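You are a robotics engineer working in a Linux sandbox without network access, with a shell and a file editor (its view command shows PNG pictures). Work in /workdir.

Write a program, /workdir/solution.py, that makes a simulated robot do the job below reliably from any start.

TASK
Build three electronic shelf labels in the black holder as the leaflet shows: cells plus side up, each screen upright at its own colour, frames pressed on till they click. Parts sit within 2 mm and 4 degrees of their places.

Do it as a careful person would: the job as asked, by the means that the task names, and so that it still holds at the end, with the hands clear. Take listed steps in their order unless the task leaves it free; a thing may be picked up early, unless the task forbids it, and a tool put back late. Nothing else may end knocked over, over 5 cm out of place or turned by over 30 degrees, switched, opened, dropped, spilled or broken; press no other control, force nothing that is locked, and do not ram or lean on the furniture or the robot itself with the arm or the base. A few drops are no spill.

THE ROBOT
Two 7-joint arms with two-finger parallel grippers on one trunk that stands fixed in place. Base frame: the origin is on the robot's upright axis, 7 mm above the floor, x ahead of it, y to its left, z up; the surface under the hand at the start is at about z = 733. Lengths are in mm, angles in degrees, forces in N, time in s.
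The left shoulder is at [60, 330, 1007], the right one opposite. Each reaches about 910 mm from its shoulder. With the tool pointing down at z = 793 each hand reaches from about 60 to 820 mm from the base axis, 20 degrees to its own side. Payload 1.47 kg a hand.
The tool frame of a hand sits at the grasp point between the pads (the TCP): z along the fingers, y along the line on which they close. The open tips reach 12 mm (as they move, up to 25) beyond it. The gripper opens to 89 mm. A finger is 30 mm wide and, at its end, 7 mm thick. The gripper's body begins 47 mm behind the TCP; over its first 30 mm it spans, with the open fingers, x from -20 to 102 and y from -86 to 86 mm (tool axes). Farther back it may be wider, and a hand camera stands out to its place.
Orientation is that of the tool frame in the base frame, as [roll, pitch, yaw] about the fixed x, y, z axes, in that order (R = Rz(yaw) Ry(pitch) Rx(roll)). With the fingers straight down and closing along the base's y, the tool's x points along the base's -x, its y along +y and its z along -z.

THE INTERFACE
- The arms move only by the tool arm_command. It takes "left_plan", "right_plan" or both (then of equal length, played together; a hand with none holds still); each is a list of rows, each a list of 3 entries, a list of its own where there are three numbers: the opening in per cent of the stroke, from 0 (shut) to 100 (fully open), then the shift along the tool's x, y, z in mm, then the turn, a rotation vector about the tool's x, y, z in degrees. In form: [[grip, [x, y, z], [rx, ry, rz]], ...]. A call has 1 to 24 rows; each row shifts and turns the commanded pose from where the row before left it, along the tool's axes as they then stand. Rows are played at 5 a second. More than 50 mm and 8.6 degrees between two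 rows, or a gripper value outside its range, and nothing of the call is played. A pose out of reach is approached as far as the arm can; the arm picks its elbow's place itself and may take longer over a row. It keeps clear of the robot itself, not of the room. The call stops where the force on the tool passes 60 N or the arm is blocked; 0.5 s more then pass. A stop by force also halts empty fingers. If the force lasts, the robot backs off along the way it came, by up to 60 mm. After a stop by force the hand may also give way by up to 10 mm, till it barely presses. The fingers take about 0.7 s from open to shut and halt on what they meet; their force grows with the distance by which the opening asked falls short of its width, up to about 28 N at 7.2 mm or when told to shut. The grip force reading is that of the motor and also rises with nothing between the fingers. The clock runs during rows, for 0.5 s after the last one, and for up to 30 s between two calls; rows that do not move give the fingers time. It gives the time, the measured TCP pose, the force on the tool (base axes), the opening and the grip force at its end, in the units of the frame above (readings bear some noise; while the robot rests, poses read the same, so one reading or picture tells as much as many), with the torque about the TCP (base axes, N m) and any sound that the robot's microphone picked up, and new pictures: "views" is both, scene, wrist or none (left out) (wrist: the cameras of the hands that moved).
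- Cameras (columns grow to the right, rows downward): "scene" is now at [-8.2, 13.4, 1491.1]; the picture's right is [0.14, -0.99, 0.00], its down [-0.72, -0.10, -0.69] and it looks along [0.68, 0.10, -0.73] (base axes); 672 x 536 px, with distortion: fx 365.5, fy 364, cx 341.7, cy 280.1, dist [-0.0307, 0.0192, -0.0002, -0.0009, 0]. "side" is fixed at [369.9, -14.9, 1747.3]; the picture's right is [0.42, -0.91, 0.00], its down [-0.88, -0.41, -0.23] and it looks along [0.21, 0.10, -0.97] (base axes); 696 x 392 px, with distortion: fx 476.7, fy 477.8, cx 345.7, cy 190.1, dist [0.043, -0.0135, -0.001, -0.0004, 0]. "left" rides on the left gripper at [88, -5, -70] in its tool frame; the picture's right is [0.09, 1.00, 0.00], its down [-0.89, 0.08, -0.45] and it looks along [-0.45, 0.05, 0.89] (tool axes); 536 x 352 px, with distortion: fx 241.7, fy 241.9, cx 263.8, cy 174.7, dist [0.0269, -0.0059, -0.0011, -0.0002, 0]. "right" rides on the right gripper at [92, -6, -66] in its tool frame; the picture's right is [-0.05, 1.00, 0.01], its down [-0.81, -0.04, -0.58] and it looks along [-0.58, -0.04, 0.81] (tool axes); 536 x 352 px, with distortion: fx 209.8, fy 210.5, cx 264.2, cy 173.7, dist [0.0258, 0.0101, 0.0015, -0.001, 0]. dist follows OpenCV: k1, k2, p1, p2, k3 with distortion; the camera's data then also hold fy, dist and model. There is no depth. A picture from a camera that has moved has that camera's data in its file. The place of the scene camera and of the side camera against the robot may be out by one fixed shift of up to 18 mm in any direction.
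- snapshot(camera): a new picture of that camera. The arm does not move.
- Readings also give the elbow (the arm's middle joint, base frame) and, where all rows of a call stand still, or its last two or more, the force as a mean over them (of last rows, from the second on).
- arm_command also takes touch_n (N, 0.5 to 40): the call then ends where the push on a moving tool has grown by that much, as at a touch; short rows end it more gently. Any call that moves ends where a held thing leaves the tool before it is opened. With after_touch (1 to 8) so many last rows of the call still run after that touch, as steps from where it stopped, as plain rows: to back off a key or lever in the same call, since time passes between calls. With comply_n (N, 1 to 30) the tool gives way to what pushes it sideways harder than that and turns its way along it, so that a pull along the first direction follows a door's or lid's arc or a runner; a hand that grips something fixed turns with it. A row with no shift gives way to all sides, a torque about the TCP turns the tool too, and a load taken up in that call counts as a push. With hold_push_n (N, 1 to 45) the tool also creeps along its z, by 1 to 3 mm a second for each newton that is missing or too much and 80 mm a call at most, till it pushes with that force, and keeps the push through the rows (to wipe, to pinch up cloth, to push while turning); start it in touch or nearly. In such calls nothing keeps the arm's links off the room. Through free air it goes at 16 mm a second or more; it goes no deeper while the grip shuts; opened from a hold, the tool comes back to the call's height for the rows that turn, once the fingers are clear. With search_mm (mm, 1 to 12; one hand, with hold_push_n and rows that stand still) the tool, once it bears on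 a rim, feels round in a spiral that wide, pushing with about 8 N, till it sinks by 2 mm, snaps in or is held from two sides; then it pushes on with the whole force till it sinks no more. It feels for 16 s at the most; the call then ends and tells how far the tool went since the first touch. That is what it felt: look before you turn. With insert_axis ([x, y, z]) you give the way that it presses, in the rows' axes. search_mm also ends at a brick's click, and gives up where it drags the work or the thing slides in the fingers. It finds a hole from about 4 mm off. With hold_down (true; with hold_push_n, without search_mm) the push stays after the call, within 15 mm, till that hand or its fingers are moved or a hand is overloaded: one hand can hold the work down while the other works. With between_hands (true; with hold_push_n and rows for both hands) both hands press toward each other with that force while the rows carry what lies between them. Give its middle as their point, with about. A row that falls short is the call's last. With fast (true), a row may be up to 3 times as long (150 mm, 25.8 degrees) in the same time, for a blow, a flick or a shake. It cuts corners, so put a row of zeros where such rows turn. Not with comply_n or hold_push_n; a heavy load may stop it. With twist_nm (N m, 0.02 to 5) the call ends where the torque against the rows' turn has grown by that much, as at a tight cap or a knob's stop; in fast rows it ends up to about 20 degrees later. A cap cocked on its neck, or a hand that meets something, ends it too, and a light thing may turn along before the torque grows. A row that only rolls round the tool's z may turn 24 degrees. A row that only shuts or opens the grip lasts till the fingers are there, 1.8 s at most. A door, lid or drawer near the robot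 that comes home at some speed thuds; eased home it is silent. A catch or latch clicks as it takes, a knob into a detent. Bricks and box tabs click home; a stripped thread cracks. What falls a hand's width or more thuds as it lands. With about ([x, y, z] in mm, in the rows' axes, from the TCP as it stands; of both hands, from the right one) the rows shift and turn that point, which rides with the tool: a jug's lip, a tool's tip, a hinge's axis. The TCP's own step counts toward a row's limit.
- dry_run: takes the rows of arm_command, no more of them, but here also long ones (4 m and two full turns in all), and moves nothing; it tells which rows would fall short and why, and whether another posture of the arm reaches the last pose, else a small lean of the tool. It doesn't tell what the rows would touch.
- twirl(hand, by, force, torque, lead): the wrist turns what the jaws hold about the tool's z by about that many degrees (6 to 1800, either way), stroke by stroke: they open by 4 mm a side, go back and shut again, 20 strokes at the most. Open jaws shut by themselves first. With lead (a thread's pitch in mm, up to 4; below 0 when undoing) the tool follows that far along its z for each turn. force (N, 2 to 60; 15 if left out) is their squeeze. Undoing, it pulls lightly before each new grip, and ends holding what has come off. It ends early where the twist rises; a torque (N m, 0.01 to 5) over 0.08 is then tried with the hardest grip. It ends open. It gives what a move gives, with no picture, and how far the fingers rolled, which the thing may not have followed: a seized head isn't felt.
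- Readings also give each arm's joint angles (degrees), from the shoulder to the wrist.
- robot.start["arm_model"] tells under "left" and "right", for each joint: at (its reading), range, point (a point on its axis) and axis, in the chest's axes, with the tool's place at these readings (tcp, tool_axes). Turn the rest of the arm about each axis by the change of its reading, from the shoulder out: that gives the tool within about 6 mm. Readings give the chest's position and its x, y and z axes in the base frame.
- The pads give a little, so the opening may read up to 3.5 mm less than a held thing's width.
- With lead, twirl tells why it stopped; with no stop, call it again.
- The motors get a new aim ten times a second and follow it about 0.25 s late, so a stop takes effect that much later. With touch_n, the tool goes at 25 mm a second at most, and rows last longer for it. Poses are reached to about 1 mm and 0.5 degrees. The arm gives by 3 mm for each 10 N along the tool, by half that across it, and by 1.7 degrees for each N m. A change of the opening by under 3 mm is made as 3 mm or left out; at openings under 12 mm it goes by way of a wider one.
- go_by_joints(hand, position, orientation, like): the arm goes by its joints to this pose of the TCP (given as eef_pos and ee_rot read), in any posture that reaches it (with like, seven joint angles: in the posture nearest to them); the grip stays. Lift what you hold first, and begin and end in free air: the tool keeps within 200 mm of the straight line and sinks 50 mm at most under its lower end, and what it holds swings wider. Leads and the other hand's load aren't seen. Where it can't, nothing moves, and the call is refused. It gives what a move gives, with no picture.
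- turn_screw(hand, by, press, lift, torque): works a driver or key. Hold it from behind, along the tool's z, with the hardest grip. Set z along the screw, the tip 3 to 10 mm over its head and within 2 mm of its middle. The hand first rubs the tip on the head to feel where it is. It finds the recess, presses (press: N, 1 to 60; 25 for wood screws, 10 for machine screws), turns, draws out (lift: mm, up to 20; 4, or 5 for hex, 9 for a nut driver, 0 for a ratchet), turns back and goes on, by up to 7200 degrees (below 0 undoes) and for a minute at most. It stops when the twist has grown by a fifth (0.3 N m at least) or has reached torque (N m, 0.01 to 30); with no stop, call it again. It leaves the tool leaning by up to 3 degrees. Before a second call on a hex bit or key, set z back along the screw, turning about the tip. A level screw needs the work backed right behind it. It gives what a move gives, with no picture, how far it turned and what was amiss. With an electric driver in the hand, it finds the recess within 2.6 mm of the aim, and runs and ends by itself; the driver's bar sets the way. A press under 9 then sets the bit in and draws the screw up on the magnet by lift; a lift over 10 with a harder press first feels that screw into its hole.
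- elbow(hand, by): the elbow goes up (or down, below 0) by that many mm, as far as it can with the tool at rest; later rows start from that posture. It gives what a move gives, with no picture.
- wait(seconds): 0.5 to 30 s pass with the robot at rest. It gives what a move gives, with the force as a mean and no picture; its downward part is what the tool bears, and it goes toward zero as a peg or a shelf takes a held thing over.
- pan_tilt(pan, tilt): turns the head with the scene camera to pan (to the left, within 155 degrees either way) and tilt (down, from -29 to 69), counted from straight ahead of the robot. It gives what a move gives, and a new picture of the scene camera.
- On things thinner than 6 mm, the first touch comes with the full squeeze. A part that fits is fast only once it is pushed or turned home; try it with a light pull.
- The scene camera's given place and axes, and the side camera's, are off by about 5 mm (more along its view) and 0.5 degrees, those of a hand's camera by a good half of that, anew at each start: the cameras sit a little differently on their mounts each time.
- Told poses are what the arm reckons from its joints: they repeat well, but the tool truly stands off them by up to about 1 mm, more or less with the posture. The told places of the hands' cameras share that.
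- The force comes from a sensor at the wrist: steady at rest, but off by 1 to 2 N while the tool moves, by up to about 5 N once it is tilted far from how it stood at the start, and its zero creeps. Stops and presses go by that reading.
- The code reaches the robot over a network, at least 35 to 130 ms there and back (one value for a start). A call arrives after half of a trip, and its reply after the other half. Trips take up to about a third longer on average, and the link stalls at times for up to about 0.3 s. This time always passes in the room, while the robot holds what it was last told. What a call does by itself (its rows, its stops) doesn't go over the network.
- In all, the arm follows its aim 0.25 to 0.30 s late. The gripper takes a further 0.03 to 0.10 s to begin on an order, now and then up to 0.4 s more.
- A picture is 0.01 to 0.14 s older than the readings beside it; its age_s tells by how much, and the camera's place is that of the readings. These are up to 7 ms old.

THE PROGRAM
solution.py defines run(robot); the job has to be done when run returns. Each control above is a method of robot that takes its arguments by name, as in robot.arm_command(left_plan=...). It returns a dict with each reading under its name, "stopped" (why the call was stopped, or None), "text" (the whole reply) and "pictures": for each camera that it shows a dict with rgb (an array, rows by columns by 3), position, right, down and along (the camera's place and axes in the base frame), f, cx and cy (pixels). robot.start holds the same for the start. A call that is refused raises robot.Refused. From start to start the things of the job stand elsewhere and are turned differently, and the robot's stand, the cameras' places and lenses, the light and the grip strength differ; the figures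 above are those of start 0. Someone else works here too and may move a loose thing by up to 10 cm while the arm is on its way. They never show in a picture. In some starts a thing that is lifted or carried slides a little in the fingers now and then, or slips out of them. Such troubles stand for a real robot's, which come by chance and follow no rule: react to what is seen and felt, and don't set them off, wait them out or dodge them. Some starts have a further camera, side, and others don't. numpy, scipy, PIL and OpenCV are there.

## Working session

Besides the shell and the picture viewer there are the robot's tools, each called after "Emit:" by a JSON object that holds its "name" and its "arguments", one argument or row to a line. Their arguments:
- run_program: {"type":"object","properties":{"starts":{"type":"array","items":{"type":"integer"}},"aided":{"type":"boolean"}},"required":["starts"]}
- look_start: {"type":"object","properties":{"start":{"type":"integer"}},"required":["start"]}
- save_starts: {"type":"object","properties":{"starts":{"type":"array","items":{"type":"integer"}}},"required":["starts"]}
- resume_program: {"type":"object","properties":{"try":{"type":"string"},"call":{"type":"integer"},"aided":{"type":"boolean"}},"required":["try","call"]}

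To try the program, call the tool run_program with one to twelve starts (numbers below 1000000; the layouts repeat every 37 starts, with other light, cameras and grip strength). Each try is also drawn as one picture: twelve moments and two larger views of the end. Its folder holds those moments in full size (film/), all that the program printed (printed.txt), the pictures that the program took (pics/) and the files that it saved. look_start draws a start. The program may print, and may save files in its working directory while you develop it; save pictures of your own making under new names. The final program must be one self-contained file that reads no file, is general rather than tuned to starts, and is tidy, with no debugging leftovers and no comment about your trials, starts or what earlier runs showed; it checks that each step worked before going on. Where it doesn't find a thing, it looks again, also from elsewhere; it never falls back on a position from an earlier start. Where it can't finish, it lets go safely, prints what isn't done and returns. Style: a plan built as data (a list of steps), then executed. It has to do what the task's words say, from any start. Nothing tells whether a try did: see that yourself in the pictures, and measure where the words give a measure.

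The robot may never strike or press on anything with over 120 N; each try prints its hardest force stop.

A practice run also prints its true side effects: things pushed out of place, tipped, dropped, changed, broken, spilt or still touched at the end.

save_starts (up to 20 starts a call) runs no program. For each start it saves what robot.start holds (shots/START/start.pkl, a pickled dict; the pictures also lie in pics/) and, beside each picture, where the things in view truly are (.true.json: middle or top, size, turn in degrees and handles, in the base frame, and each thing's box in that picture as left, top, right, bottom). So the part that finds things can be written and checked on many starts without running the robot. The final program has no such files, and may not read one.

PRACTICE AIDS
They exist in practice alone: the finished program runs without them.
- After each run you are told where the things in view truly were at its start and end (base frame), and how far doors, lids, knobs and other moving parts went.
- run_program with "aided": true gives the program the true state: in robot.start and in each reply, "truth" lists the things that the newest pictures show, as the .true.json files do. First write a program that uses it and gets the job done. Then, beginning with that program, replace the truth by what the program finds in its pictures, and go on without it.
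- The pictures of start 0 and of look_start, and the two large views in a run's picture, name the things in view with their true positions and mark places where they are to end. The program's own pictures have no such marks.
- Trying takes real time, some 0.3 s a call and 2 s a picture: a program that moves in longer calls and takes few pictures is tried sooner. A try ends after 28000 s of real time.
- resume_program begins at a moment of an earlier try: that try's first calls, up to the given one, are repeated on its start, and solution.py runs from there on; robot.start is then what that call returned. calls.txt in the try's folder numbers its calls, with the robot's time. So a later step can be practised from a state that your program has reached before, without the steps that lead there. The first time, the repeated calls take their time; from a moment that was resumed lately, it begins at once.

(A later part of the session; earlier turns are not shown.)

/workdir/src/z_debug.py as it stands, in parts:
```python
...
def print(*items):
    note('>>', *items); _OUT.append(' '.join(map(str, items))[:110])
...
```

```bash
cd /workdir && cat src/c_vision.py src/d_hand.py
```

```text
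# ---------------------------------------------------------------- seeing

class View:
    """One picture with its camera. mount corrects the camera's told place and turn."""

    def __init__(self, picture, mount=np.zeros(6), tool=None, opening=STROKE):
        self.rgb = np.asarray(picture['rgb'], np.float32)
        u, _, vt = np.linalg.svd(np.array([picture[k] for k in ('right', 'down', 'along')], float).T)
        self.told = Pose(picture['position'], u @ vt)
        self.camera = self.told @ Pose(mount[:3], turn(mount[3:]))
        self.focal = np.array([picture['f'], picture.get('fy', picture['f'])])
        self.centre = np.array([picture['cx'], picture['cy']])
        self.dist = np.array(picture.get('dist', np.zeros(5)), float)
        self.tool = tool
        self.clear = np.zeros(self.rgb.shape[:2], np.float32)
        self.clear[2:-2, 2:-2] = 1
        if tool is not None:
            self._hide_fingers(opening)

    def _hide_fingers(self, opening):
        tip = tip_length(opening)
        for side in (-1, 1):
            self.hide(self.tool([(x, side * (opening / 2 + y), z) for x in (-17, 17)
                                 for y, z in ((-0.5, tip), (9, tip), (-0.5, -35), (22, -35))]))

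    def hide(self, points):
        """Disregard what lies behind the body that these points span."""
        cv2.fillConvexPoly(self.clear, cv2.convexHull(np.round(self.project(points)).astype(np.int32)), 0)

    def project(self, points):
        local = (points - self.camera.at) @ self.camera.axes
        depth = np.maximum(local[..., 2], 1.0)
        x, y = local[..., 0] / depth, local[..., 1] / depth
        k1, k2, p1, p2, k3 = self.dist
        r2 = np.minimum(x * x + y * y, 3.0)
        gain = 1 + r2 * (k1 + r2 * (k2 + r2 * k3))
        cross = 2 * np.clip(x * y, -3, 3)
        bent = np.stack([x * gain + p1 * cross + p2 * (r2 + 2 * np.minimum(x * x, 3)),
                         y * gain + p2 * cross + p1 * (r2 + 2 * np.minimum(y * y, 3))], -1)
        return bent * self.focal + self.centre

    def sample(self, points):
        """Colours at a 2D array of points, and whether each is in plain view."""
        where = self.project(points).astype(np.float32)
        colours = cv2.remap(self.rgb, where, None, cv2.INTER_CUBIC, borderMode=cv2.BORDER_REPLICATE)
        return np.maximum(colours, 0), cv2.remap(self.clear, where, None, cv2.INTER_LINEAR) > 0.99

    def pixel_size(self, point):
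        return max(float((point - self.camera.at) @ self.camera.axes[:, 2]), 50.0) / self.focal[0]


def cues(colours):
    """Lightness, yellowness and redness."""
    r, g, b = np.moveaxis(colours + 8, -1, 0)
    return r, 2 * (r - b) / (r + b), 2 * (r - g) / (r + g)


def trace_edges(view, shape, pose, scale, reach):
    """Search across each model edge; give the pixels found, their trust and visibility."""
    points = pose(shape.edges[:, :3] * scale)
    normals = shape.edges[:, 3:6] @ pose.axes.T
    tangents = np.cross(pose.axes[:, 2], normals)
    pixel = view.pixel_size(pose.at)
    step, margin = pixel / 4, 10
    half = int(max(reach, 1.5 * pixel) / step) + 1
    offsets = np.arange(-half - margin, half + margin + 1) * step
    lines = points[:, None] + offsets[:, None] * normals[:, None]
    samples = [view.sample(lines + aside * tangents[:, None]) for aside in (-1.1, -0.55, 0, 0.55, 1.1)]
    visible = samples[2][1][:, half + margin - 7:half + margin + 8].all(1)
    visible &= (shape.edges[:, 6] != DARK) | (((view.camera.at - points) * normals).sum(1) < 0)
    light, yellow, red = cues(np.mean([colours for colours, _ in samples], 0))
    light = light / light.mean(1, keepdims=True)
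    light, yellow = (-8 * gaussian_filter1d(c, 3.0, order=1) for c in (light, yellow))
    answers = np.array([light, -light, yellow, np.hypot(light, yellow), -50 * gaussian_filter1d(red, 4.0, order=2)])
    rows = np.arange(len(points))
    answer = answers[shape.edges[:, 6].astype(int), rows][:, margin:-margin]
    best = answer.argmax(1)
    inner = np.clip(best, 1, 2 * half - 1)
    before, peak, after = (answer[rows, inner + k] for k in (-1, 0, 1))
    shift = (inner - half + np.clip((after - before) / np.maximum(4 * peak - 2 * (before + after), 1e-9), -1, 1)) * step
    strength = np.maximum(peak, 0) * (best == inner) * visible
    return view.project(points + shift[:, None] * normals), strength ** 2 / (strength ** 2 + 0.05 ** 2), visible


Fit = namedtuple('Fit', 'pose scale quality support')
LEVEL = (5, 5, 8, 0, 0, 5)
FREE = (5, 5, 8, 8, 8, 5)


def fit(view, shape, guess, scale, freedom=LEVEL, reach=3.0, scale_freedom=0.0):
    """Refine a pose on the picture's edges. freedom: how far it may be off along and about x, y, z."""
    shape = silhouette(shape, guess, view.camera.at)
    spread = np.array([*freedom, scale_freedom], float)
    loose = np.flatnonzero(spread)
    weights = shape.edges[:, 7]
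    glare = np.array([0.3, -0.3, 0.3, 0, 0])[shape.edges[:, 6].astype(int)]

    def unpack(values):
        change = np.zeros(7)
        change[loose] = values * spread[loose]
        return guess @ Pose(change[:3], turn(change[3:6])), scale + change[6]

    def pixels(values, along=0.0):
        pose, size = unpack(values)
        return view.project(pose(shape.edges[:, :3] * size + along * np.cross(UP, shape.edges[:, 3:6])))

    solved = np.zeros(len(loose) + 1)
    for span, tolerance in ((reach, reach), (reach, 1.5), (reach * 0.6, 0.8), (1.3, 0.4), (1.0, 0.3)):
        values = solved[:-1]
        found, trust, visible = trace_edges(view, shape, *unpack(values), span)
        here = pixels(values)
        tangent = pixels(values, 0.5) - here
        across = tangent[:, ::-1] * (-1, 1) / np.maximum(np.linalg.norm(tangent, axis=1, keepdims=True), 1e-9)
        slopes = np.array([((pixels(values + 1e-3 * unit) - here) * across).sum(1) / 1e-3
                           for unit in np.eye(len(loose))] + [glare]).T
        wanted = ((found - here) * across).sum(1) + slopes[:, :-1] @ values
        for _ in range(6):
            miss = wanted - slopes @ solved
            weighted = slopes.T * (weights * trust / (1 + (miss / tolerance) ** 2) ** 2 / 0.3 ** 2)
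            solved = np.linalg.solve(weighted @ slopes + np.eye(len(solved)), weighted @ wanted)
    agreed = weights * trust / (1 + (miss / 0.7) ** 4)
    pose, size = unpack(solved[:-1])
    fit.debug = (miss, trust, solved[-1] * 0.3)  #D
    return Fit(pose, size, agreed.sum() / max(weights @ visible, 0.4 * weights.sum()), agreed.sum() / weights.sum())


def edge_fields(colours):
    """For each cue, the edges' outward normals as complex numbers (squared where they have no sign)."""
    def unit(field, floor):
        return field / np.hypot(abs(field), floor)

    light, yellow, red = cues(colours)
    light, yellow = (-gaussian_filter(c, 0.9, (1, 0)) - 1j * gaussian_filter(c, 0.9, (0, 1))
                     for c in (np.log(light), yellow))
    ridge = gaussian_filter(red, 1.1, (0, 2)) - gaussian_filter(red, 1.1, (2, 0)) - 2j * gaussian_filter(red, 1.1, (1, 1))
    return (unit(light, 0.03), unit(-light, 0.03), unit(yellow, 0.03),
            unit(light ** 2 + yellow ** 2, 0.0006), unit(ridge, 0.01))


def rough_poses(view, shape, middle, extent, scale, count):
    """The level poses within extent of middle at which the shape's edges match best."""
    step = 1.6 if shape.period else 1.2
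    size = fft.next_fast_len(int(2 * (extent + 50) / step))
    ticks = (np.arange(size) - size / 2) * step
    grid = middle + np.stack(np.broadcast_arrays(ticks[:, None], ticks, 0), -1)
    colours, visible = view.sample(grid)
    fields = edge_fields(colours)
    spectra = {cue: fft.fft2((fields[cue] * visible).astype(np.complex64)) for cue in set(shape.edges[:, 6].astype(int))}
    best, best_yaw = np.zeros((size, size)), np.zeros((size, size))
    for yaw in np.arange(0, max(shape.period, 1), 6):
        total = 0
        for cue, spectrum in spectra.items():
            edges = shape.edges[shape.edges[:, 6] == cue]
            cells = np.round(-edges[:, :3] @ spin(yaw).T * scale / step).astype(int)
            normals = (edges[:, 3] - 1j * edges[:, 4]) * np.exp(-1j * np.radians(yaw))
            kernel = np.zeros((size, size), np.complex64)
            np.add.at(kernel, (cells[:, 0], cells[:, 1]), edges[:, 7] * normals ** (1 if cue < ANY else 2))
            total = total + spectrum * fft.fft2(kernel)
        score = fft.ifft2(total).real / shape.edges[:, 7].sum()
        best_yaw[score > best] = yaw
        best = np.maximum(best, score)
    peaks = (best == maximum_filter(best, int(16 / step))) & (best > 0.2) & (np.hypot(ticks[:, None], ticks) < extent)
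    order = np.argsort(-best[peaks])[:count]
    return [Pose(at, spin(yaw)) for at, yaw in zip(grid[peaks][order], best_yaw[peaks][order])]


def patch(view, pose, scale, xs, ys):
    """The colours of a rectangle on a part's top."""
    points = np.stack(np.broadcast_arrays(np.linspace(*xs, 40)[:, None], np.linspace(*ys, 8), 0), -1)
    return view.sample(pose(points * scale))[0]


HUES = {'white': (0.05, 0.0), 'yellow': (0.85, 0.15), 'red': (0.6, 0.55)}


def hue_misses(colours):
    """How far these colours are from each of the hues."""
    return np.linalg.norm(np.subtract(cues(np.median(colours, (0, 1)))[1:], list(HUES.values())), axis=1)


def screen_colour(view, pose, scale):
    return list(HUES)[hue_misses(patch(view, pose, scale, (-25, -3), (1.3, 3.5))).argmin()]


def strip_colours(view, holder, scale):
    """The colour of each bay's strip."""
    strips = [holder @ Pose((bay * BAY_PITCH * scale, STRIP_OFFSET * scale, 0)) for bay in BAYS]
    _, hues = linear_sum_assignment([hue_misses(patch(view, strip, scale, (-38, 38), (-6, 6))) for strip in strips])
    return {bay: list(HUES)[hue] for bay, hue in zip(BAYS, hues)}


def half_turned(screen, scale):
    """A screen's pose after half a turn about the middle of its coloured panel."""
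    return screen @ Pose((0, 2 * PANEL_OFFSET * scale, 0), spin(180))


def is_upright(view, screen, scale):
    """Whether the header's dark corners, its lettering and the big digits are where this pose has them."""
    def evidence(pose):
        corner = np.mean([patch(view, pose, scale, xs, (7.7, 13.2))[..., 0] for xs in ((-27, -22), (22, 27))])
        letters = patch(view, pose, scale, (-18, 18), (7.7, 10.7))[..., 1].mean(1).std()
        digits = patch(view, pose, scale, (11, 23), (-6.3, -1.3))[..., 1].std(1).mean()
        return (letters + 1) * (digits + 1) / (corner + 8)

    return evidence(screen) > evidence(half_turned(screen, scale))


def search_cells(view, middle, extent, scale, count):
    """Bright grey discs, rated by their outline and their red ring, which fades with distance."""
    fits = []
    for pose in rough_poses(view, CELL, middle, extent, scale, count) + rough_poses(view, DISC, middle, extent, scale, count):
        ring, disc = (fit(view, shape, pose, scale, (2, 2, 1, 0, 0, 0), 2) for shape in (CELL, DISC))
        _, yellow, red = cues(patch(view, pose, scale, (-7, 7), (-7, 7)).mean((0, 1)))
        if abs(yellow) < 0.33 and abs(red) < 0.25:
            fits.append(max(ring, disc, key=lambda found: found.quality)._replace(quality=(ring.quality + disc.quality) / 2))
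    return fits


def search(view, shape, middle, extent, scale, count):
    """Fits of the shape around middle."""
    if shape is CELL:
        return search_cells(view, middle, extent, scale, count + 4)
    fits = [fit(view, shape, pose, scale, (5, 5, 12, 0, 0, 5))
            for pose in rough_poses(view, shape, middle, extent, scale, count)]
    return [fit(view, shape, half_turned(found.pose, scale), scale)
            if shape is SCREEN and not is_upright(view, found.pose, scale) else found for found in fits]


def search_holder(view, middle):
    """The best fit of the holder, grown from any of its strips."""
    fits = []
    for scale in (0.92, 1.0, 1.08):
        for pose in rough_poses(view, STRIP, middle, 330, scale, 4):
            strip = fit(view, STRIP, pose, scale, (5, 5, 0, 0, 0, 5), 4, 0.06)
            axes = spin(wrap(strip.pose.yaw - heading_of(pose.at) + 90, 180) + heading_of(pose.at) - 90)
            for bay in (-1, 0, 1) if strip.quality > 0.6 else ():
                guess = Pose(strip.pose.at - axes @ (bay * BAY_PITCH, STRIP_OFFSET, 0) * strip.scale, axes)
                fits.append(fit(view, HOLDER, guess, strip.scale, (5, 5, 0, 0, 0, 2), 4, 0.03))
    return max(fits, key=lambda found: found.support, default=None)


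def solve_mount(sightings, plate_height):
    """Camera mount, holder pose and scale from (told camera, holder fit) pairs and the felt plate height."""
    first = sightings[0][1]

    def unpack(values):
        return values[:6], Pose(first.pose.at + values[6:9], spin(first.pose.yaw + values[9])), first.scale + values[10]

    def misses(values):
        mount, holder, scale = unpack(values)
        found = [mount / (3, 3, 5, 0.3, 0.3, 0.3)]
        if plate_height is not None:
            found.append([(holder.at[2] - plate_height) / 0.2])
        for camera, seen in sightings:
            relative = camera.inverse() @ seen.pose
            pose = camera @ Pose(mount[:3], turn(mount[3:])) @ Pose(relative.at * scale / seen.scale, relative.axes)
            found += [(pose.at - holder.at) / 0.5, turn_vector(holder.axes.T @ pose.axes)[1:] / (0.2, 0.1)]
        return np.concatenate(found)

    return unpack(least_squares(misses, np.zeros(11), loss='soft_l1', f_scale=2).x)

# ---------------------------------------------------------------- moving

WRIST_OFFSET = (76.0, 247.0)
WRIST_RANGE = (170.0, 638.0)
REST_POSTURE = (-15, -19, -4, 121, -1, 77, -19)
ARM_YIELD = (0.00216, 0.00216, 0.002)
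WRIST_YIELD = 0.105
STILL = [0.0, 0.0, 0.0]


class Hand:
    """One arm. aim is the pose that the robot's next rows start from."""

    def __init__(self, robot, side):
        self.robot, self.side = robot, side
        self.outward = 1 if side == 'left' else -1
        chest = Pose(robot.start['chest position'], np.transpose(robot.start['chest axes']))
        self.shoulder = chest(robot.start['arm_model'][side]['point'][0])
        self.rest = Pose(self.shoulder + (360, 130 * self.outward, 50), leaning(0, 0))
        self.reading = robot.start
        self.aim = self.pose
        self.lens = self.pose.inverse()(robot.start['pictures'][side]['position'])
        self.asked_opening = min(self.opening, STROKE)
        self.mount = np.zeros(6)
        self.holder = None
        self.sounds = []

    @property
    def pose(self):
        return tool_pose(self.reading, self.side)

    @property
    def opening(self):
        return self.reading[self.side + '_opening']

    @property
    def force(self):
        return np.array(self.reading[self.side + '_wrist_force'])

    @property
    def resting(self):
        return np.linalg.norm(self.pose.at - self.rest.at) < 5

    def stretch(self, pose):
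        """Distance from shoulder to wrist with the tool at this pose."""
        arm = pose.at - WRIST_OFFSET[1] * pose.axes[:, 2] - self.shoulder
        axial = arm @ pose.axes[:, 2]
        return float(np.hypot(np.sqrt(max(arm @ arm - axial ** 2, 0)) - WRIST_OFFSET[0], axial))

    def bearing(self, pose):
        return heading_of(pose.at - self.shoulder)

    def twist(self, pose):
        """Roughly the last joint's angle at this pose."""
        return wrap(tool_heading(pose) - self.bearing(pose))

    def within_reach(self, pose):
        """The pose, drawn in or pushed out as far as the arm needs."""
        outward = toward(self.bearing(pose))
        for _ in range(200):
            stretch = self.stretch(pose)
            if WRIST_RANGE[0] <= stretch <= WRIST_RANGE[1]:
                break
            pose = pose.shifted(outward * (3 if stretch < WRIST_RANGE[0] else -3))
        return pose

    def lens_at(self, point, heading, lean=30):
        """The tool pose that brings the camera as near to this point as it can come."""
        axes = leaning(heading, lean)
        return self.within_reach(Pose(point - axes @ self.lens, axes))

    def overhead(self, pose):
        """The pose raised to the height at which the hand travels over everything."""
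        return self.within_reach(pose.shifted(UP * max(self.rest.at[2] - 70 - pose.at[2], 0)))

    def _row(self, shift=STILL, rotation=STILL):
        return [100 * self.asked_opening / STROKE, list(shift), list(rotation)]

    def _rows(self, goals, step, angle_step=8.0):
        rows, last = [], self.aim
        for goal in goals:
            start = last
            swing = self.twist(goal) - self.twist(start) + wrap(self.bearing(goal) - self.bearing(start))
            if abs(wrap(swing)) < 10:
                swing = wrap(swing)
            nod = turn_vector((spin(swing) @ start.axes).T @ goal.axes)
            count = 1 + int(max(np.linalg.norm(goal.at - start.at) / step, (abs(swing) + np.linalg.norm(nod)) / angle_step))
            for share in np.arange(1, count + 1) / count:
                pose = Pose(start.at + share * (goal.at - start.at), spin(share * swing) @ start.axes @ turn(share * nod))
                change, last = last.inverse() @ pose, pose
                rows.append(self._row(change.at.tolist(), turn_vector(change.axes).tolist()))
        return rows

    def _play(self, rows, **options):
        for first in range(0, len(rows), 24):
            self.reading = self.robot.arm_command(**{self.side + '_plan': rows[first:first + 24]}, **options)
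            self.sounds.append(self.reading.get('heard') or '')
            if self.sounds[-1] or (self.reading['stopped'] and 'was asked' not in self.reading['stopped']): note('    !', self.sounds[-1], self.reading['stopped'], self.reading['time_s'])  #D
            if self.reading['stopped']:
                self.aim = self.pose
                return False
        return True

    def can_follow(self, goals):
        reply = self.robot.dry_run(**{self.side + '_plan': self._rows(goals, 1000, 60)[:24]})
        if self.side + ' hand would fall short' in reply: note('    dry', reply[self.side + ' hand would fall short'][:150])  #D
        return self.side + ' hand would fall short' not in reply

    def try_move(self, *goals, step=40.0, **options):
        """Pass through the goals; False if the hand was stopped or fell short."""
        if not self._play(self._rows(goals, step), **options):
            return False
        goal = goals[-1]
        miss, skew = self.pose.at - goal.at, turn_vector(self.pose.axes @ goal.axes.T)
        arrived = np.linalg.norm(miss) < 5
        share = 0.3 if np.linalg.norm(miss) < 1.5 else 1.0
        self.aim = Pose(goal.at + share * miss, turn(share * skew) @ goal.axes)
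        if share == 1: note('    off', miss, skew, self.reading[self.side + '_joint angles'])  #D
        return arrived

    def move(self, *goals, **options):
        if not self.try_move(*goals, **options):
            raise Setback(self.reading['stopped'] or f'the {self.side} hand fell short')

    def settle(self, goal, tolerance):
        """Every move ends a little off; hop until one ends close to the goal."""
        for hop in range(12):
            if np.linalg.norm((self.pose.at - goal.at) * (1, 1, 0.4)) < tolerance * (1 + hop / 12):
                return
            self.move(goal.shifted(3 * UP), goal, step=3.5)

    def feel_down(self, goal, force=3.0):
        """Sink slowly till the hand or its load touches; how far above the goal that is."""
        self.try_move(goal, step=1.0, touch_n=force)
        return self.pose.at[2] - goal.at[2]

    def _loaded(self, pose, force):
        """The aim that makes the tool, held up at pose, push straight down. The arm yields about its shoulder."""
        arm = pose.at - self.shoulder
        moment = np.cross(UP, arm) * force / 1000
        return Pose(pose.at + np.cross(moment, arm) * ARM_YIELD - 2 * UP, turn(moment * WRIST_YIELD) @ pose.axes)

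    def bear_down(self, forces, travel):
        """Push the held part down ever harder, till it clicks or the pads slide, and ease off; True at a click."""
        start, heard = self.pose, len(self.sounds)
        for force in forces:
            rows = self._rows([self._loaded(start, force)], 12)
            self.aim = self._loaded(start, force)
            free = self._play(rows)
            note('      bear', force, self.pose.at - start.at, self.force, self.opening)  #D
            if not free or is_click(self.sounds[heard:]) or start.at[2] - self.pose.at[2] > travel:
                break
        self.try_move(start.shifted((self.pose.at - start.at) * UP), step=12)
        note('      eased', self.pose.at - start.at, self.force, self.opening)  #D
        return is_click(self.sounds[heard:])

    def press(self, force):
        """Push down once with the finger tips and come back; True at a click."""
        start, heard = self.pose, len(self.sounds)
        self.try_move(*[self._loaded(start, force)] * 3, start.shifted(UP), step=15)
        note('      press', force, self.pose.at - start.at, self.force, self.opening)  #D
        return is_click(self.sounds[heard:])

    def pause(self, rows=2):
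        self._play([self._row()] * rows)

    def set_opening(self, opening):
        self.asked_opening = float(np.clip(opening, 0, STROKE))
        self.pause()

    def look(self):
        self.pause(1)
        picture = self.robot.snapshot(camera=self.side)['pictures'][self.side]
        return View(picture, self.mount, self.pose, self.opening)

    def retire(self):
        """Go to the resting place, and undo the joints' drift toward their limits there."""
        above = self.overhead(self.aim)
        wound = max(abs(self.twist(above)), abs(self.reading[self.side + '_joint angles'][6])) > 110
        self.try_move(self.aim.shifted(25 * UP), above, Pose(self.rest.at, above.axes) if wound else self.rest)
        drift = np.abs(np.subtract(self.reading[self.side + '_joint angles'], REST_POSTURE)).max()
        if drift > 20 and self.pose.at[2] > self.rest.at[2] - 80:
            angles = Rotation.from_matrix(self.rest.axes).as_euler('xyz', degrees=True)
            self.reading = self.robot.go_by_joints(hand=self.side, position=self.rest.at.tolist(),
                                                   orientation=angles.tolist(), like=list(REST_POSTURE))
            self.aim = self.pose


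def is_click(sounds):
    return any('snap' in sound or 'click' in sound for sound in sounds)
```

```bash
cd /workdir && cat src/e_route.py src/f_bench.py
```

```text
# ---------------------------------------------------------------- choosing how to carry

Leg = namedtuple('Leg', 'cost hand shape grip width start end')
GRIP_DEPTH = {'shell': 5.5, 'cell': 5.0, 'screen': 4.5, 'frame': 5.5}
LEANS = (0, 10, 15, 20, 25, 30, 35, 42)
USUAL_LEAN = 20
LENGTHWISE, CROSSWISE = (0, 180), (90, 270)
STOPOVER_COST = 8.0


def grip_pose(shape, width, lean):
    """The tool in a part's axes, with the pads' patches of contact centred on the part."""
    depth, slope = GRIP_DEPTH[shape.name], np.radians(lean)
    along = np.linspace(0, 2 * FINGER_HALF_WIDTH, 31)
    setback = np.average(along, weights=np.maximum(depth - along * np.sin(slope), 0)) * np.cos(slope)
    if shape is CELL and lean:
        setback = 4.0
        depth += setback * np.tan(slope)
    return nip_at(np.array([0, -setback, -depth]), 90, lean, width)


def stand_off(tool, rise):
    """The pose behind and above, from which the camera has a clear view of what the tool would take."""
    return tool.shifted(rise * UP - 50 * toward(tool_heading(tool)))


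def strain(hand, tool):
    """How awkward this pose is for the arm; infinite if it is out of reach."""
    far, near, twist = hand.stretch(tool.shifted(15 * UP)), hand.stretch(stand_off(tool, 25)), abs(hand.twist(tool))
    if far > WRIST_RANGE[1] or near < WRIST_RANGE[0] or twist > 155:
        return np.inf
    return (max(far - 590, 0) / 25) ** 2 + (max(250 - near, 0) / 45) ** 2 + (twist / 110) ** 2


def legs(hands, shape, scale, start, end, sides=LENGTHWISE, best_lean=USUAL_LEAN):
    """All ways to take a part from start to end in one grasp, cheapest first."""
    found = []
    for hand, lean, side in product(hands, LEANS, (0,) if shape is CELL else sides):
        width = scale * (shape.width if side % 180 else shape.length)
        grip = Pose(STILL, spin(side)) @ grip_pose(shape, width, lean)
        cost = ((lean - best_lean) / 12) ** 2 + (3 if side % 180 else 0)
        chosen = []
        for pose, may_flip in ((start, False), (end, shape.period == 180)):
            turns = {0: 0, -15: 0.5, 15: 0.5, -30: 2, 30: 2} if shape is CELL else {0: 0, 180: 0} if may_flip else {0: 0}
            price, angle = min((strain(hand, pose.spun(angle) @ grip) + extra, angle) for angle, extra in turns.items())
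            cost += price
            chosen.append(pose.spun(angle))
            if np.isinf(cost):
                break
        else:
            found.append(Leg(cost, hand, shape, grip, width, *chosen))
    return sorted(found, key=lambda leg: leg.cost)


def stopover_legs(hands, shape, scale, start, seat, spots, sides):
    """First legs to a spot where the part can be set down and grasped anew, cheapest first."""
    found = []
    for spot, angle in product(spots, range(0, 360, 30)):
        stop = Pose(spot, spin(start.yaw + angle))
        onward = legs(hands, shape, scale, stop, seat)
        if onward and (angle or apart(spot, start.at) > 20):
            extra = STOPOVER_COST + onward[0].cost + abs(wrap(angle, 180)) / 45
            found += [leg._replace(cost=leg.cost + extra) for leg in legs(hands, shape, scale, start, stop, sides)[:2]]
    return sorted(found, key=lambda leg: leg.cost)


# ---------------------------------------------------------------- what lies where

Seat = namedtuple('Seat', 'kind bay pocket')
Part = namedtuple('Part', 'pose colour quality')
SHAPES = {shape.name: shape for shape in (SHELL, CELL, SCREEN, FRAME)}
SEATS = [Seat(kind, bay, pocket) for kind in SHAPES for bay in BAYS for pocket in ((-1, 1) if kind == 'cell' else (0,))]
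SEAT_HEIGHT = {'shell': 8.4, 'cell': 9.0, 'screen': 14.6, 'frame': 17.2}
RIM_HEIGHT = 12.0
STAND_HEIGHT = 12.0
HEIGHTS = (-3.0, 4.5, STAND_HEIGHT, 19.0)
LIKELY, SURE = 0.58, 0.7


class Bench:
    """The holder, the loose parts and the hands that have been measured against the holder."""

    def __init__(self, robot):
        self.hands = [Hand(robot, side) for side in ('left', 'right')]
        self.ready = []
        self.holder, self.scale = None, 1.0
        self.colours = {}
        self.surveys = 0
        self.loose = {kind: [] for kind in SHAPES}
        self.filled = set()
        self.free_spots = []
        self.mirages = []

    @property
    def table_height(self):
        return self.holder.at[2] - HOLDER.height * self.scale

    def seat_pose(self, seat, holder=None):
        place = np.array([seat.bay * BAY_PITCH + seat.pocket * POCKET_OFFSET, 0, SEAT_HEIGHT[seat.kind]])
        return (holder or self.holder) @ Pose(place * self.scale)

    def on_holder(self, point):
        x, y, _ = self.holder.inverse()(point) / self.scale
        return abs(x) < HOLDER.length / 2 and abs(y) < HOLDER.width / 2

    def on_stand(self, point):
        return point[2] > self.holder.at[2] + STAND_HEIGHT - 4.5 and not self.on_holder(point)

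    def clear_hands(self, but=None):
        for hand in self.hands:
            if hand is not but and not hand.resting:
                hand.retire()

    def find_holder(self):
        """Look down from place after place until the holder shows, and from a second viewpoint too."""
        left, right = self.hands
        for x, (hand, y) in product((640, 500, 740), ((right, -130), (right, -450), (left, 150), (left, 480))):
            sightings = []
            while len(sightings) < 2:
                hand.move(hand.lens_at(np.array([x, y, hand.shoulder[2] + 125]), 0))
                view = hand.look()
                found = search_holder(view, view.camera.at - 385 * UP)
                if found is None or found.support < 0.55:
                    break
                sightings.append((view.told, found))
                y += np.copysign(110, found.pose.at[1] - y)
            if len(sightings) == 2 and apart(sightings[0][1].pose.at, found.pose.at) < 30:
                _, self.holder, self.scale = solve_mount(sightings, None)
                self.colours = strip_colours(view, found.pose, found.scale)
                note('holder', self.holder.at, self.holder.yaw, self.scale, [s.support for _, s in sightings], self.colours)  #D
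                return
            hand.retire()
        raise Setback('the holder is not to be seen')

    def calibrate(self, side):
        """Measure a hand's camera mount, the holder and the parts' scale: by views from all round and one touch."""
        hand = next(hand for hand in self.hands if hand.side == side)
        ahead = self.holder.yaw + 90
        touches = [nip_at(self.holder((bay * BAY_PITCH * self.scale, -5, 0)), ahead, lean, 30)
                   for lean, bay in product((USUAL_LEAN, 30, 40), (0, -1, 1))]
        touch = min(touches, key=lambda pose: round(min(strain(hand, pose), 99)))
        if np.isinf(strain(hand, touch)):
            return
        hand.set_opening(STROKE)
        sightings = []
        for place, swing, lean in (((0, -60, 340), 0, 30), ((-110, -40, 240), 0, 30), ((110, -40, 240), 0, 30),
                                   ((30, -60, 200), 45, 30), ((-30, -60, 200), -45, 30), ((0, 10, 170), 0, 15)):
            hand.move(hand.lens_at(self.holder(place), ahead + swing, lean))
            view = hand.look()
            found = fit(view, HOLDER, self.holder, self.scale, (8, 8, 8, 0, 2, 3), 9)
            if found.quality > 0.8:
                sightings.append((view.told, found))
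        if len(sightings) < 4:
            raise Setback('the holder does not show clearly')
        _, holder, _ = solve_mount(sightings, None)
        touch = touch.shifted(holder.at - self.holder.at)
        hand.set_opening(30)
        hand.move(touch.shifted(40 * UP), touch.shifted(14 * UP))
        if hand.feel_down(touch.shifted(-10 * UP), 2) < 1.5:
            raise Setback('the holder is not to be felt')
        hand.mount, holder, scale = solve_mount(sightings, hand.pose(nip(30))[2] + 0.2)
        note('cal', side, len(sightings), 'touch', hand.pose.at[2] - touch.at[2], hand.mount, holder.at, holder.yaw, scale * 100)  #D
        hand.holder = holder
        self.ready.append(hand)
        share = 1 / len(self.ready)
        self.holder = self.holder.blended(holder, share)
        self.scale += share * (scale - self.scale)

    def view_over(self, point, height, hand=None):
        """A picture from this height over the holder's plate, straight above the point, and the hand that took it."""
        hand = hand or min(self.ready, key=lambda hand: apart(hand.shoulder, point))
        self.clear_hands(but=hand)
        goal = hand.lens_at(np.append(point[:2], self.holder.at[2] + height), self.holder.yaw + 90, 25)
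        way = [hand.overhead(hand.aim), hand.overhead(goal)] if apart(hand.aim.at, goal.at) > 120 else []
        hand.asked_opening = STROKE
        hand.move(*way, goal)
        return hand.look(), hand

    def survey(self, *kinds):
        """Look over the whole work place for parts of these kinds, from other viewpoints each time."""
        if not self.ready:
            raise Setback('neither hand reaches the holder')
        shift = 45 * toward(-110 * self.surveys) * (self.surveys > 0)
        self.surveys += 1
        views = [self.view_over(self.holder(shift + (x, y, 0)), 320)[0]
                 for x, y in ((-190, 0), (-170, -190), (0, -170), (170, -190), (190, 0))]
        self.clear_hands()
        for kind in kinds:
            self.loose[kind] = []
            usual = STAND_HEIGHT if kind in ('cell', 'screen') else 0
            for view in views:
                self.take_stock(view, SHAPES[kind], view.camera.at, 290, (usual,) if self.surveys == 1 else HEIGHTS)
            note(kind, 'seen', [(*p.pose.at[:2].round(), p.colour or '', round(p.quality, 2)) for p in self.loose[kind]])  #D

    def take_stock(self, view, shape, middle, extent, heights=HEIGHTS, least=LIKELY):
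        """Remember the parts of this shape that a view shows around middle, other than those built in."""
        seated = [self.seat_pose(seat).at for seat in self.filled if seat.kind == shape.name]
        for height in heights:
            level = np.append(middle[:2], self.holder.at[2] + height)
            for pose, _, quality, _ in search(view, shape, level, extent, self.scale, 8 + len(seated)):
                suspect = self.on_holder(pose.at) or any(apart(pose.at, at) < 15 for at in self.mirages)
                if quality > (SURE if suspect else least) and all(apart(pose.at, at) > 8 for at in seated):
                    self.remember(shape, Part(pose, screen_colour(view, pose, self.scale) if shape is SCREEN else None, quality))

    def remember(self, shape, part):
        """Add a part to the known ones; of two sightings in one place the clearer one counts."""
        kept = []
        for known in sorted(self.loose[shape.name] + [part], key=lambda known: -known.quality):
            if all(apart(known.pose.at, other.pose.at) > 0.8 * shape.width for other in kept):
                kept.append(known)
        self.loose[shape.name] = kept
```

```bash
cd /workdir && cat src/g_job.py
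```

```text
# ---------------------------------------------------------------- handling

CARRY_HEIGHT = 28.0
HOVER = 10.0
CLOSE_LOOK = 160.0
FINGER_PLAY = 11.0


class Handler(Bench):
    """Picks parts up, watches them in the fingers and sets them down."""

    def __init__(self, robot):
        super().__init__(robot)
        self.held, self.held_part = None, None
        self.balks = []

    def carried(self, tool, width):
        """The tool pose raised so that its load clears the other parts."""
        return tool.shifted(max(self.holder.at[2] + CARRY_HEIGHT - tool(nip(width))[2], 12) * UP)

    def lookout(self, tool, width):
        return stand_off(self.carried(tool, width), 0)

    def over_rim(self, hand, tool, width, gap):
        """The tool pose raised or lowered so that the finger tips are just above the shells' rims."""
        return tool.shifted((hand.holder.at[2] + RIM_HEIGHT * self.scale + gap - tool(nip(width))[2]) * UP)

    def in_shell(self, point):
        return any((abs(self.seat_pose(seat).inverse()(point)[:2]) < (37, 21)).all() for seat in self.filled if seat.kind == 'shell')

    def lies_flat(self, shape, pose):
        """Whether this is a thin part with no room for the finger tips under it."""
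        return shape.name in ('cell', 'screen') and not self.on_stand(pose.at)

    def confirm(self, view, shape, part, pose):
        """Where the part truly is. If it has gone, look around for it and give None."""
        found, tilted = (fit(view, shape, pose, self.scale, freedom, 4) for freedom in (LEVEL, FREE))
        if tilted.quality > found.quality + 0.1:
            found = tilted
        same = shape is not SCREEN or (is_upright(view, found.pose, self.scale)
                                       and screen_colour(view, found.pose, self.scale) == part.colour)
        note('  confirm', found.quality, pose.inverse()(found.pose.at), 'h', found.pose.at[2] - self.holder.at[2], found.pose.tilt)  #D
        if found.quality > SURE and same:
            return Pose(found.pose.at, pose.axes) if shape is CELL else found.pose.levelled()
        self.mirages.append(pose.at)
        self.take_stock(view, shape, pose.at, 130)
        return None

    def pick(self, part, leg):
        """Take the part up. False if it lies otherwise than was thought; what was seen is then remembered."""
        hand, shape = leg.hand, leg.shape
        lookout = self.lookout(leg.start @ leg.grip, leg.width)
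        hand.asked_opening = min(leg.width + FINGER_PLAY, STROKE)
        hand.move(hand.overhead(lookout), lookout)
        self.loose[shape.name].remove(part)
        pose = self.confirm(hand.look(), shape, part, leg.start)
        if pose and self.lies_flat(shape, pose) and not self.lies_flat(shape, leg.start):
            self.remember(shape, part._replace(pose=pose))
            return False
        if pose:
            hand.move(self.carried(pose @ leg.grip, leg.width))
            hand.try_move((pose @ leg.grip).shifted(12 * UP), step=4, touch_n=4)
            pose = self.confirm(hand.look(), shape, part, pose)
        if not pose:
            return False
        try:
            self.grasp(leg, pose)
        except Setback:
            self.remember(shape, part._replace(pose=pose))
            self.balks.append(pose.at)
            raise
        self.held, self.held_part = leg._replace(start=pose, grip=pose.inverse() @ hand.pose), part
        if not self.on_holder(pose.at) and shape.period == 180:
            self.free_spots.append(pose.at[:2])
        hand.move(hand.aim.shifted(6 * UP), self.carried(hand.aim, leg.width), step=6)
        return True

    def grasp(self, leg, pose):
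        """Lower the open fingers round the part, as far as they can go, and shut them."""
        hand, take = leg.hand, pose @ leg.grip
        flat = self.lies_flat(leg.shape, pose)
        if flat and self.in_shell(pose.at):
            take, flat = self.over_rim(hand, take, leg.width, 0.4), False
        if hand.try_move(take.shifted(10 * UP), take.shifted(-4 * flat * UP), step=1 if flat else 2, touch_n=3):
            hand.settle(take, 0.6)
        elif hand.pose(nip(leg.width))[2] > pose.at[2] - 3:
            raise Setback('the fingers met something beside the part')
        hand.set_opening(0)
        note('  grip', hand.opening - leg.width, hand.force, 'depth', pose.at[2] - hand.pose(nip(leg.width))[2])  #D
        if abs(hand.opening - leg.width) > 2.5:
            hand.set_opening(leg.width + FINGER_PLAY)
            raise Setback('the fingers did not catch the part')

    def still_held(self):
        return abs(self.held.hand.opening - self.held.width) < 3

    def measure_grip(self, view, trust):
        """Measure how the part sits in the fingers now; True if it has slid. trust: the weight of a small change."""
        leg = self.held
        if not self.still_held():
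            raise Setback('the part has slipped out of the fingers')
        expected = view.tool @ leg.grip.inverse()
        tips = (0, -8, 8) if leg.shape.period else (0,)
        freedom = (0.5, 0.8, 2.5, 5, 0.5, 0.5) if leg.shape.period else (0.5, 0.8, 2.5, 0, 0, 0)
        fits = [fit(view, leg.shape, expected @ Pose((0, 0, sag), turn((tip, 0, 0))), self.scale, freedom, 1.5)
                for sag, tip in product((0, -2.5, -5), tips)]
        changes = [expected.inverse() @ found.pose for found in fits]
        best = np.argmax([found.quality - abs(change.at) @ (0.02, 0.02, 0.005) - 0.003 * change.tilt
                          for found, change in zip(fits, changes)])
        note('  in hand', fits[best].quality, changes[best].at, turn_vector(changes[best].axes))  #D
        if fits[best].quality < 0.5:
            raise Setback('the part does not show in the fingers')
        slid = np.linalg.norm(changes[best].at) > 2.2 or changes[best].tilt > 5
        pose = expected.blended(fits[best].pose, 1 if slid else trust)
        self.held = leg._replace(grip=pose.inverse() @ view.tool)
        view.hide(corners(leg.shape, pose, self.scale))
        return slid

    def hover(self, pose):
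        """Bring the held part over this pose and measure it once more there, for it may have slid on the way."""
        hand = self.held.hand
        hand.move(self.carried(pose @ self.held.grip, self.held.width), step=25)
        for _ in range(3):
            hand.move((pose @ self.held.grip).shifted(self.hover_height() * UP), step=4, touch_n=4)
            if not self.measure_grip(hand.look(), 0.5):
                return

    def hover_height(self):
        return HOVER + 5 * (self.held.shape is CELL)

    def lower(self, pose):
        """Lower the hovering part till it rests; how far above the pose that is."""
        hand, put = self.held.hand, pose @ self.held.grip
        hand.settle(put.shifted(HOVER * UP), 0.35)
        gap = hand.feel_down(put.shifted(-4 * UP)) - 4
        note('  down', hand.pose.at - put.at, hand.force)  #D
        return gap

    def let_go(self):
        leg, self.held = self.held, None
        leg.hand.set_opening(leg.width + 7)
        leg.hand.move(self.carried(leg.hand.aim, leg.width), step=8)

    def set_aside(self, pose):
        """Set the held part down outside the holder."""
        leg = self.held
        put = pose @ leg.grip
        leg.hand.move(self.carried(leg.hand.aim, leg.width), self.carried(put, leg.width), step=25)
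        if leg.hand.try_move(put.shifted(HOVER * UP), step=3, touch_n=3):
            self.lower(pose)
        self.remember(leg.shape, self.held_part._replace(pose=pose))
        self.free_spots = [spot for spot in self.free_spots if apart(spot, pose.at) > 60]
        self.let_go()

    def spots_for(self, shape):
        return [np.append(spot, self.table_height + shape.height * self.scale) for spot in self.free_spots]

    def recover(self):
        """After a setback: put back what is still held, or look for what has slipped out."""
        leg = self.held
        if leg and self.still_held():
            spots = self.spots_for(leg.shape) if self.on_holder(leg.start.at) else []
            try:
                self.set_aside(Pose(min(spots, key=lambda spot: apart(spot, leg.start.at), default=leg.start.at), leg.start.axes))
            except Setback:
                if self.held and self.still_held():
                    leg.hand.feel_down(leg.hand.aim.shifted((self.table_height - leg.hand.aim.at[2]) * UP))
        if self.held:
            place = (leg.hand.pose @ leg.grip.inverse()).at
            if not self.still_held():
                leg.hand.try_move(leg.hand.aim.shifted(10 * UP))
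            self.let_go()
            self.take_stock(self.view_over(place, CLOSE_LOOK + 50, leg.hand)[0], leg.shape, place, 150)
            note('  LOST at', place, [(*p.pose.at.round(), p.colour or '', round(p.quality, 2)) for p in self.loose[leg.shape.name]])  #D


# ---------------------------------------------------------------- building

GRIPPED_PRESS = (9, 16, 22, 28)
TOP_PRESS = (26, 35, 43, 50)
NUDGES = ((0, 0), (0, 1), (0, -1), (1, 0), (-1, 0))


class Builder(Handler):
    """Takes parts to their seats and checks them there."""

    def __init__(self, robot):
        super().__init__(robot)
        self.clicked = set()

    def start_pose(self, shape, part):
        """A cell is taken with the hand pointing outward, which keeps the wrist over the cleared work place."""
        if shape is CELL:
            return Pose(part.pose.at, spin(heading_of(part.pose.at - self.holder((0, -500, 0))) - 90))
        return part.pose

    def choose_part(self, seat):
        """The loose part for this seat: first one astray on the holder, else so that the other seats are served well too."""
        shape = SHAPES[seat.kind]
        colour = self.colours[seat.bay] if shape is SCREEN else None
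        others = [self.seat_pose(other) for other in SEATS
                  if other.kind == seat.kind and other != seat and other not in self.filled and colour is None]

        def candidates():
            return [part for part in self.loose[seat.kind]
                    if part.colour == colour and all(apart(part.pose.at, other.at) > 3 for other in others)]

        if not candidates():
            self.survey(seat.kind)
        parts = candidates()
        if not parts:
            raise Setback('no such part is to be seen')
        for part in parts:
            if self.on_holder(part.pose.at):
                return part
        costs = [[min([leg.cost for leg in legs(self.ready, shape, self.scale, self.start_pose(shape, part), end)]
                      + [2 * STOPOVER_COST]) + 200 * max(0.75 - part.quality, 0) * (1 if number else 2) for part in parts]
                 for number, end in enumerate([self.seat_pose(seat)] + others[:len(parts) - 1])]
        return parts[linear_sum_assignment(costs)[1][0]]

    def choose_leg(self, shape, part, end, direct=True):
        """The cheapest carry that the arm can follow, to the end or to a stopover. A grasp that balked is varied."""
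        start = self.start_pose(shape, part)
        balks = sum(apart(at, start.at) < 15 for at in self.balks)
        across = shape is not CELL and balks % 3 == 2
        if shape is CELL:
            start = start.spun((0, 50, -50, 90)[balks % 4])
        lean = 0 if self.lies_flat(shape, start) else USUAL_LEAN
        choices = legs(self.ready, shape, self.scale, start, end, best_lean=lean)[:8] if direct and not across else []
        if len(choices) < 8 or choices[0].cost > 3:
            spots = self.spots_for(shape) + [start.at] * (not self.on_holder(start.at) and not across)
            sides = CROSSWISE if across else LENGTHWISE + CROSSWISE
            choices += stopover_legs(self.ready, shape, self.scale, start, end, spots, sides)[:8]
        for leg in sorted(choices, key=lambda leg: leg.cost):
            take, put = leg.start @ leg.grip, leg.end @ leg.grip
            first, second = self.lookout(take, leg.width), self.lookout(put, leg.width)
            if leg.hand.can_follow([leg.hand.overhead(first), first, take, self.carried(take, leg.width), second, put]):
                note('  leg', leg.hand.side, 'cost', leg.cost, 'lean', 180 - leg.grip.tilt, 'twist', leg.hand.twist(take), leg.start.at, leg.end.at)  #D
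                return leg
        self.balks.append(start.at)
        self.mirages.append(start.at)
        self.loose[shape.name].remove(part)
        raise Setback('the part is out of reach')

    def measure_seat(self, view, seat, hand):
        """The seat as this view shows it; it goes by the shell where that can be seen."""
        found = fit(view, HOLDER, hand.holder, self.scale, (2, 2, 0.3, 0, 0, 0.5))
        holder = found.pose if found.quality > SURE else hand.holder
        pose = self.seat_pose(seat, holder)
        if seat.kind != 'shell':
            bay = self.seat_pose(Seat('shell', seat.bay, 0), holder)
            shell = fit(view, SHELL, bay, self.scale, (0.5, 0.5, 0.2, 0, 0, 0.7), 1.5)
            note('  holder', found.quality, self.seat_pose(seat, hand.holder).inverse()(pose.at), 'shell', shell.quality, bay.inverse()(shell.pose.at), shell.pose.yaw - bay.yaw)  #D
            if shell.quality > 0.4:
                pose = shell.pose @ bay.inverse() @ pose
        return pose

    def check(self, view, seat, hand):
        """Whether the view shows the right part in this seat. If not, the seat counts as open and parts nearby as loose."""
        shape = SHAPES[seat.kind]
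        pose = self.seat_pose(seat, fit(view, HOLDER, hand.holder, self.scale, (2, 2, 0.3, 0, 0, 0.5)).pose)
        found = fit(view, shape, pose, self.scale, FREE if shape.period == 180 else LEVEL)
        off = pose.inverse() @ found.pose
        seated = (found.quality > LIKELY and apart(off.at, STILL) < 2 and abs(off.at[2]) < 2.5 + (shape is CELL)
                  and off.tilt < 3.5 and (shape is CELL or abs(off.yaw) < 3))
        if seated and shape is SCREEN:
            seated = (is_upright(view, found.pose, self.scale)
                      and screen_colour(view, found.pose, self.scale) == self.colours[seat.bay])
        note('  SEATED' if seated else '  NOT SEATED', seat.kind, found.quality, off.at, turn_vector(off.axes))  #D
        if seated:
            self.filled.add(seat)
            self.loose[seat.kind] = [part for part in self.loose[seat.kind] if apart(part.pose.at, pose.at) > 8]
        else:
            self.filled.discard(seat)
            self.take_stock(view, shape, pose.at, 100)
        return seated

    def inspect(self, seat, hand=None):
        view, hand = self.view_over(self.seat_pose(seat).at, CLOSE_LOOK, hand)
        return self.check(view, seat, hand)

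    def beneath(self, seat):
        """The seats of the layer that this one rests on."""
        kinds = list(SHAPES)
        return [other for other in SEATS if other.bay == seat.bay and seat not in self.clicked
                and kinds.index(other.kind) == kinds.index(seat.kind) - 1]

    def place(self, seat):
        hand, shape, width = self.held.hand, self.held.shape, self.held.width
        hand.move(self.lookout(self.held.end @ self.held.grip, width), step=25)
        view = hand.look()
        self.measure_grip(view, 0.7)
        if shape is not CELL and not all([self.check(view, other, hand) for other in self.beneath(seat)]):
            raise Setback('the part beneath has left its seat')
        pose = self.measure_seat(view, seat, hand).spun(self.held.end.yaw - self.holder.yaw)
        self.hover(pose)
        if shape is CELL:
            put = self.over_rim(hand, pose @ self.held.grip, width, 0.8)
            hand.move(put, step=2, touch_n=4)
            hand.settle(put, 0.25)
        elif not any(self.lower(pose @ Pose((*nudge, 0))) < 3.3 for nudge in NUDGES):
            self.unblock(seat)
        elif shape is FRAME and seat not in self.clicked and self.still_held() and hand.bear_down(GRIPPED_PRESS, 2.0):
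            self.clicked.add(seat)
        self.let_go()

    def unblock(self, seat):
        raise Setback('the part does not go down into its seat')

    def build_in(self, seat):
        """Bring a part to this seat, by way of stopovers if need be, and see it sit there."""
        for other in self.beneath(seat):
            self.build_in(other)
        end = self.seat_pose(seat)
        for _ in range(6):
            if seat in self.filled:
                return
            part = self.choose_part(seat)
            if apart(part.pose.at, end.at) < 3:
                if self.inspect(seat):
                    return
                part = self.choose_part(seat)
            self.clear_hands()
            leg = self.choose_leg(SHAPES[seat.kind], part, end)
            if not self.pick(part, leg):
                continue
            if apart(leg.end.at, end.at) > 1:
                in_place = apart(leg.end.at, leg.start.at) < 1
                self.set_aside(Pose(self.held.start.at if in_place else leg.end.at, leg.end.axes))
                continue
            self.place(seat)
            if self.inspect(seat, leg.hand):
                return
        raise Setback('the part is not in its seat')

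    def press_tool(self, seat, opening):
        """A hand and its pose for pressing. It leans far, since a hard push along the fingers folds their tips."""
        choices = [(hand, nip_at(self.seat_pose(seat, hand.holder).at, hand.holder.yaw + 90, lean, opening))
                   for lean in (62, 55, 48, 40)
                   for hand in sorted(self.ready, key=lambda hand: apart(hand.shoulder, self.seat_pose(seat).at))]
        for hand, tool in choices:
            if np.isfinite(strain(hand, tool)) and hand.can_follow([hand.overhead(tool), tool]):
                return hand, tool
        raise Setback('the frame is out of reach')

    def press_top(self, seat):
        """Press the frame ever harder, with a finger tip on each of its ends; True at a click."""
        opening = FRAME.length * self.scale - 8.5
        self.clear_hands()
        hand, tool = self.press_tool(seat, opening)
        note('  top', hand.side, opening, 180 - tool.tilt)  #D
        hand.asked_opening = opening
        hand.move(hand.overhead(tool), tool.shifted(15 * UP))
        clicked = False
        for force in TOP_PRESS:
            hand.set_opening(opening)
            hand.settle(tool.shifted(7 * UP), 0.5)
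            gap = hand.feel_down(tool.shifted(-3 * UP), 2) - 3
            note('  top gap', gap)  #D
            clicked = -1.5 < gap < 2.2 and hand.press(force)
            hand.set_opening(opening + 20)
            hand.try_move(tool.shifted(12 * UP), step=6)
            if clicked or not -1.5 < gap < 2.2:
                break
        self.clear_hands()
        return clicked

    def press_home(self, seat):
        """Have the frame click, and see that the label still sits in the holder. A frame that will not click is refitted."""
        self.build_in(seat)
        if seat not in self.clicked and self.press_top(seat):
            self.clicked.add(seat)
        if not self.inspect(seat):
            raise Setback('the frame has left its seat')
        if seat not in self.clicked:
            self.take_off(seat)
            raise Setback('the frame did not click')

    def take_off(self, seat):
        """Lay the part in this seat aside."""
        shape, pose = SHAPES[seat.kind], self.seat_pose(seat)
        part = Part(pose, self.colours[seat.bay] if shape is SCREEN else None, 1.0)
        self.filled.discard(seat)
        self.remember(shape, part)
        self.clear_hands()
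        leg = self.choose_leg(shape, part, pose, direct=False)
        if self.pick(part, leg):
            self.set_aside(leg.end)
```

```bash
cd /workdir && cat src/h_plan.py src/z_debug.py; cat mk.sh lg.sh ed.py
```

```text
# ---------------------------------------------------------------- the plan

Step = namedtuple('Step', 'name action arguments')
PLAN = [
    Step('move the hands aside', Builder.clear_hands, ()),
    Step('find the holder', Builder.find_holder, ()),
    Step('measure the left hand against the holder', Builder.calibrate, ('left',)),
    Step('measure the right hand against the holder', Builder.calibrate, ('right',)),
    Step('look over the parts', Builder.survey, tuple(SHAPES)),
    *(Step(f'fit a {seat.kind} in label {seat.bay + 2}', Builder.build_in, (seat,)) for seat in SEATS),
    *(Step(f'press frame {seat.bay + 2} home', Builder.press_home, (seat,)) for seat in SEATS if seat.kind == 'frame'),
]
TIDY_UP = [Step('free the fingers', Builder.recover, ()), PLAN[0]]
ATTEMPTS = 6


def attempt(robot, builder, step):
    try:
        step.action(builder, *step.arguments)
    except (Setback, robot.Refused) as trouble:
        print(f'{step.name}: {trouble}')
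        return False
    return True


def run(robot):
    builder = Builder(robot)
    for number, step in enumerate(PLAN):
        for _ in range(ATTEMPTS):
            note(step.name, max(hand.reading['time_s'] for hand in builder.hands))  #D
            done = attempt(robot, builder, step)
            for chore in TIDY_UP:
                attempt(robot, builder, chore)
            if done:
                break
        else:
            print('Not done:', '; '.join(later.name for later in PLAN[number:]))
            return
    print('All three labels are built and their frames have clicked.')


# ---- development overlay
import pickle, sys, builtins, traceback
np.set_printoptions(precision=2, suppress=True, linewidth=250, legacy='1.25')
_LOG, _VIEWS, _OUT = open('log.txt', 'w'), [], []
def note(*items):
    builtins.print(*['%.2f' % i if isinstance(i, float) else i for i in items], file=_LOG, flush=True)
def print(*items):
    note('>>', *items); _OUT.append(' '.join(map(str, items))[:110])
def _ctx(hand):
    c={'side':hand.side,'holder':hand.holder,'opening':hand.opening};f=sys._getframe(2)
    while f:
        L=f.f_locals
        if isinstance(L.get('seat'),Seat): c.setdefault('seat',tuple(L['seat']))
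        if isinstance(L.get('leg'),Leg) and 'grip' not in c: c.update(grip=L['leg'].grip,start=L['leg'].start,end=L['leg'].end)
        if isinstance(L.get('self'),Bench):
            c['scale']=L['self'].scale
            if L['self'].held: c['grip']=L['self'].held.grip
        f=f.f_back
    return c
_look = Hand.look
def _logged_look(self):
    view = _look(self)
    note('  [view %d]' % len(_VIEWS), sys._getframe(1).f_code.co_name, self.reading['time_s'])
    view.ctx={k:(x.at.tolist(),x.axes.tolist()) if isinstance(x,Pose) else x for k,x in _ctx(self).items()}
    _VIEWS.append((sys._getframe(1).f_code.co_name, {k: (x.astype(np.uint8) if k in ('rgb', 'clear') else (x.at, x.axes) if isinstance(x, Pose) else x) for k, x in view.__dict__.items()}))
    return view
Hand.look = _logged_look
_run = run
def run(robot):
    try:
        _run(robot)
    except Exception:
        note(traceback.format_exc()); _OUT.append('CRASH ' + traceback.format_exc()[-300:])
    finally:
        pickle.dump(_VIEWS, open('views.pkl', 'wb'))
        builtins.print('\n'.join(_OUT[-8:]))
cat src/[a-k]_*.py > sol.py
cat sol.py src/z_debug.py > solution.py
printf '\n\ndef note(*a): pass\n' >> sol.py
cat src/[a-k]_*.py | grep -v '#D$' > final.py
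# lg.sh RUN from to : compact log
awk "/$2/{p=1} p&&/$3/&&!/$2/{exit} p" runs/$1/log.txt | grep -vE "^    off|^    !  stopped.*was asked" | sed -E 's/stopped in row ([0-9]+) \((.)[a-z]+ hand\): the force on the tool changed.*tool got/TOUCH r\1/; s/; the commanded pose is now the measured one//; s/\[ +/[/g; s/ +/ /g' | cut -c1-${4:-150}
def sub(f,a,b,cnt=1):
    f='src/'+f;s=open(f).read(); assert a in s,(f,a); open(f,'w').write(s.replace(a,b,cnt))
def between(f,a,b,new):
    f='src/'+f;s=open(f).read(); i=s.index(a); j=s.index(b,i) if b else len(s); open(f,'w').write(s[:i]+new+s[j:])
```

```bash
cd /workdir && sh mk.sh && python -c "import sol; print(len(sol.PLAN))" && mkdir -p old && cp -r src old/src_029
```

```text
23
```

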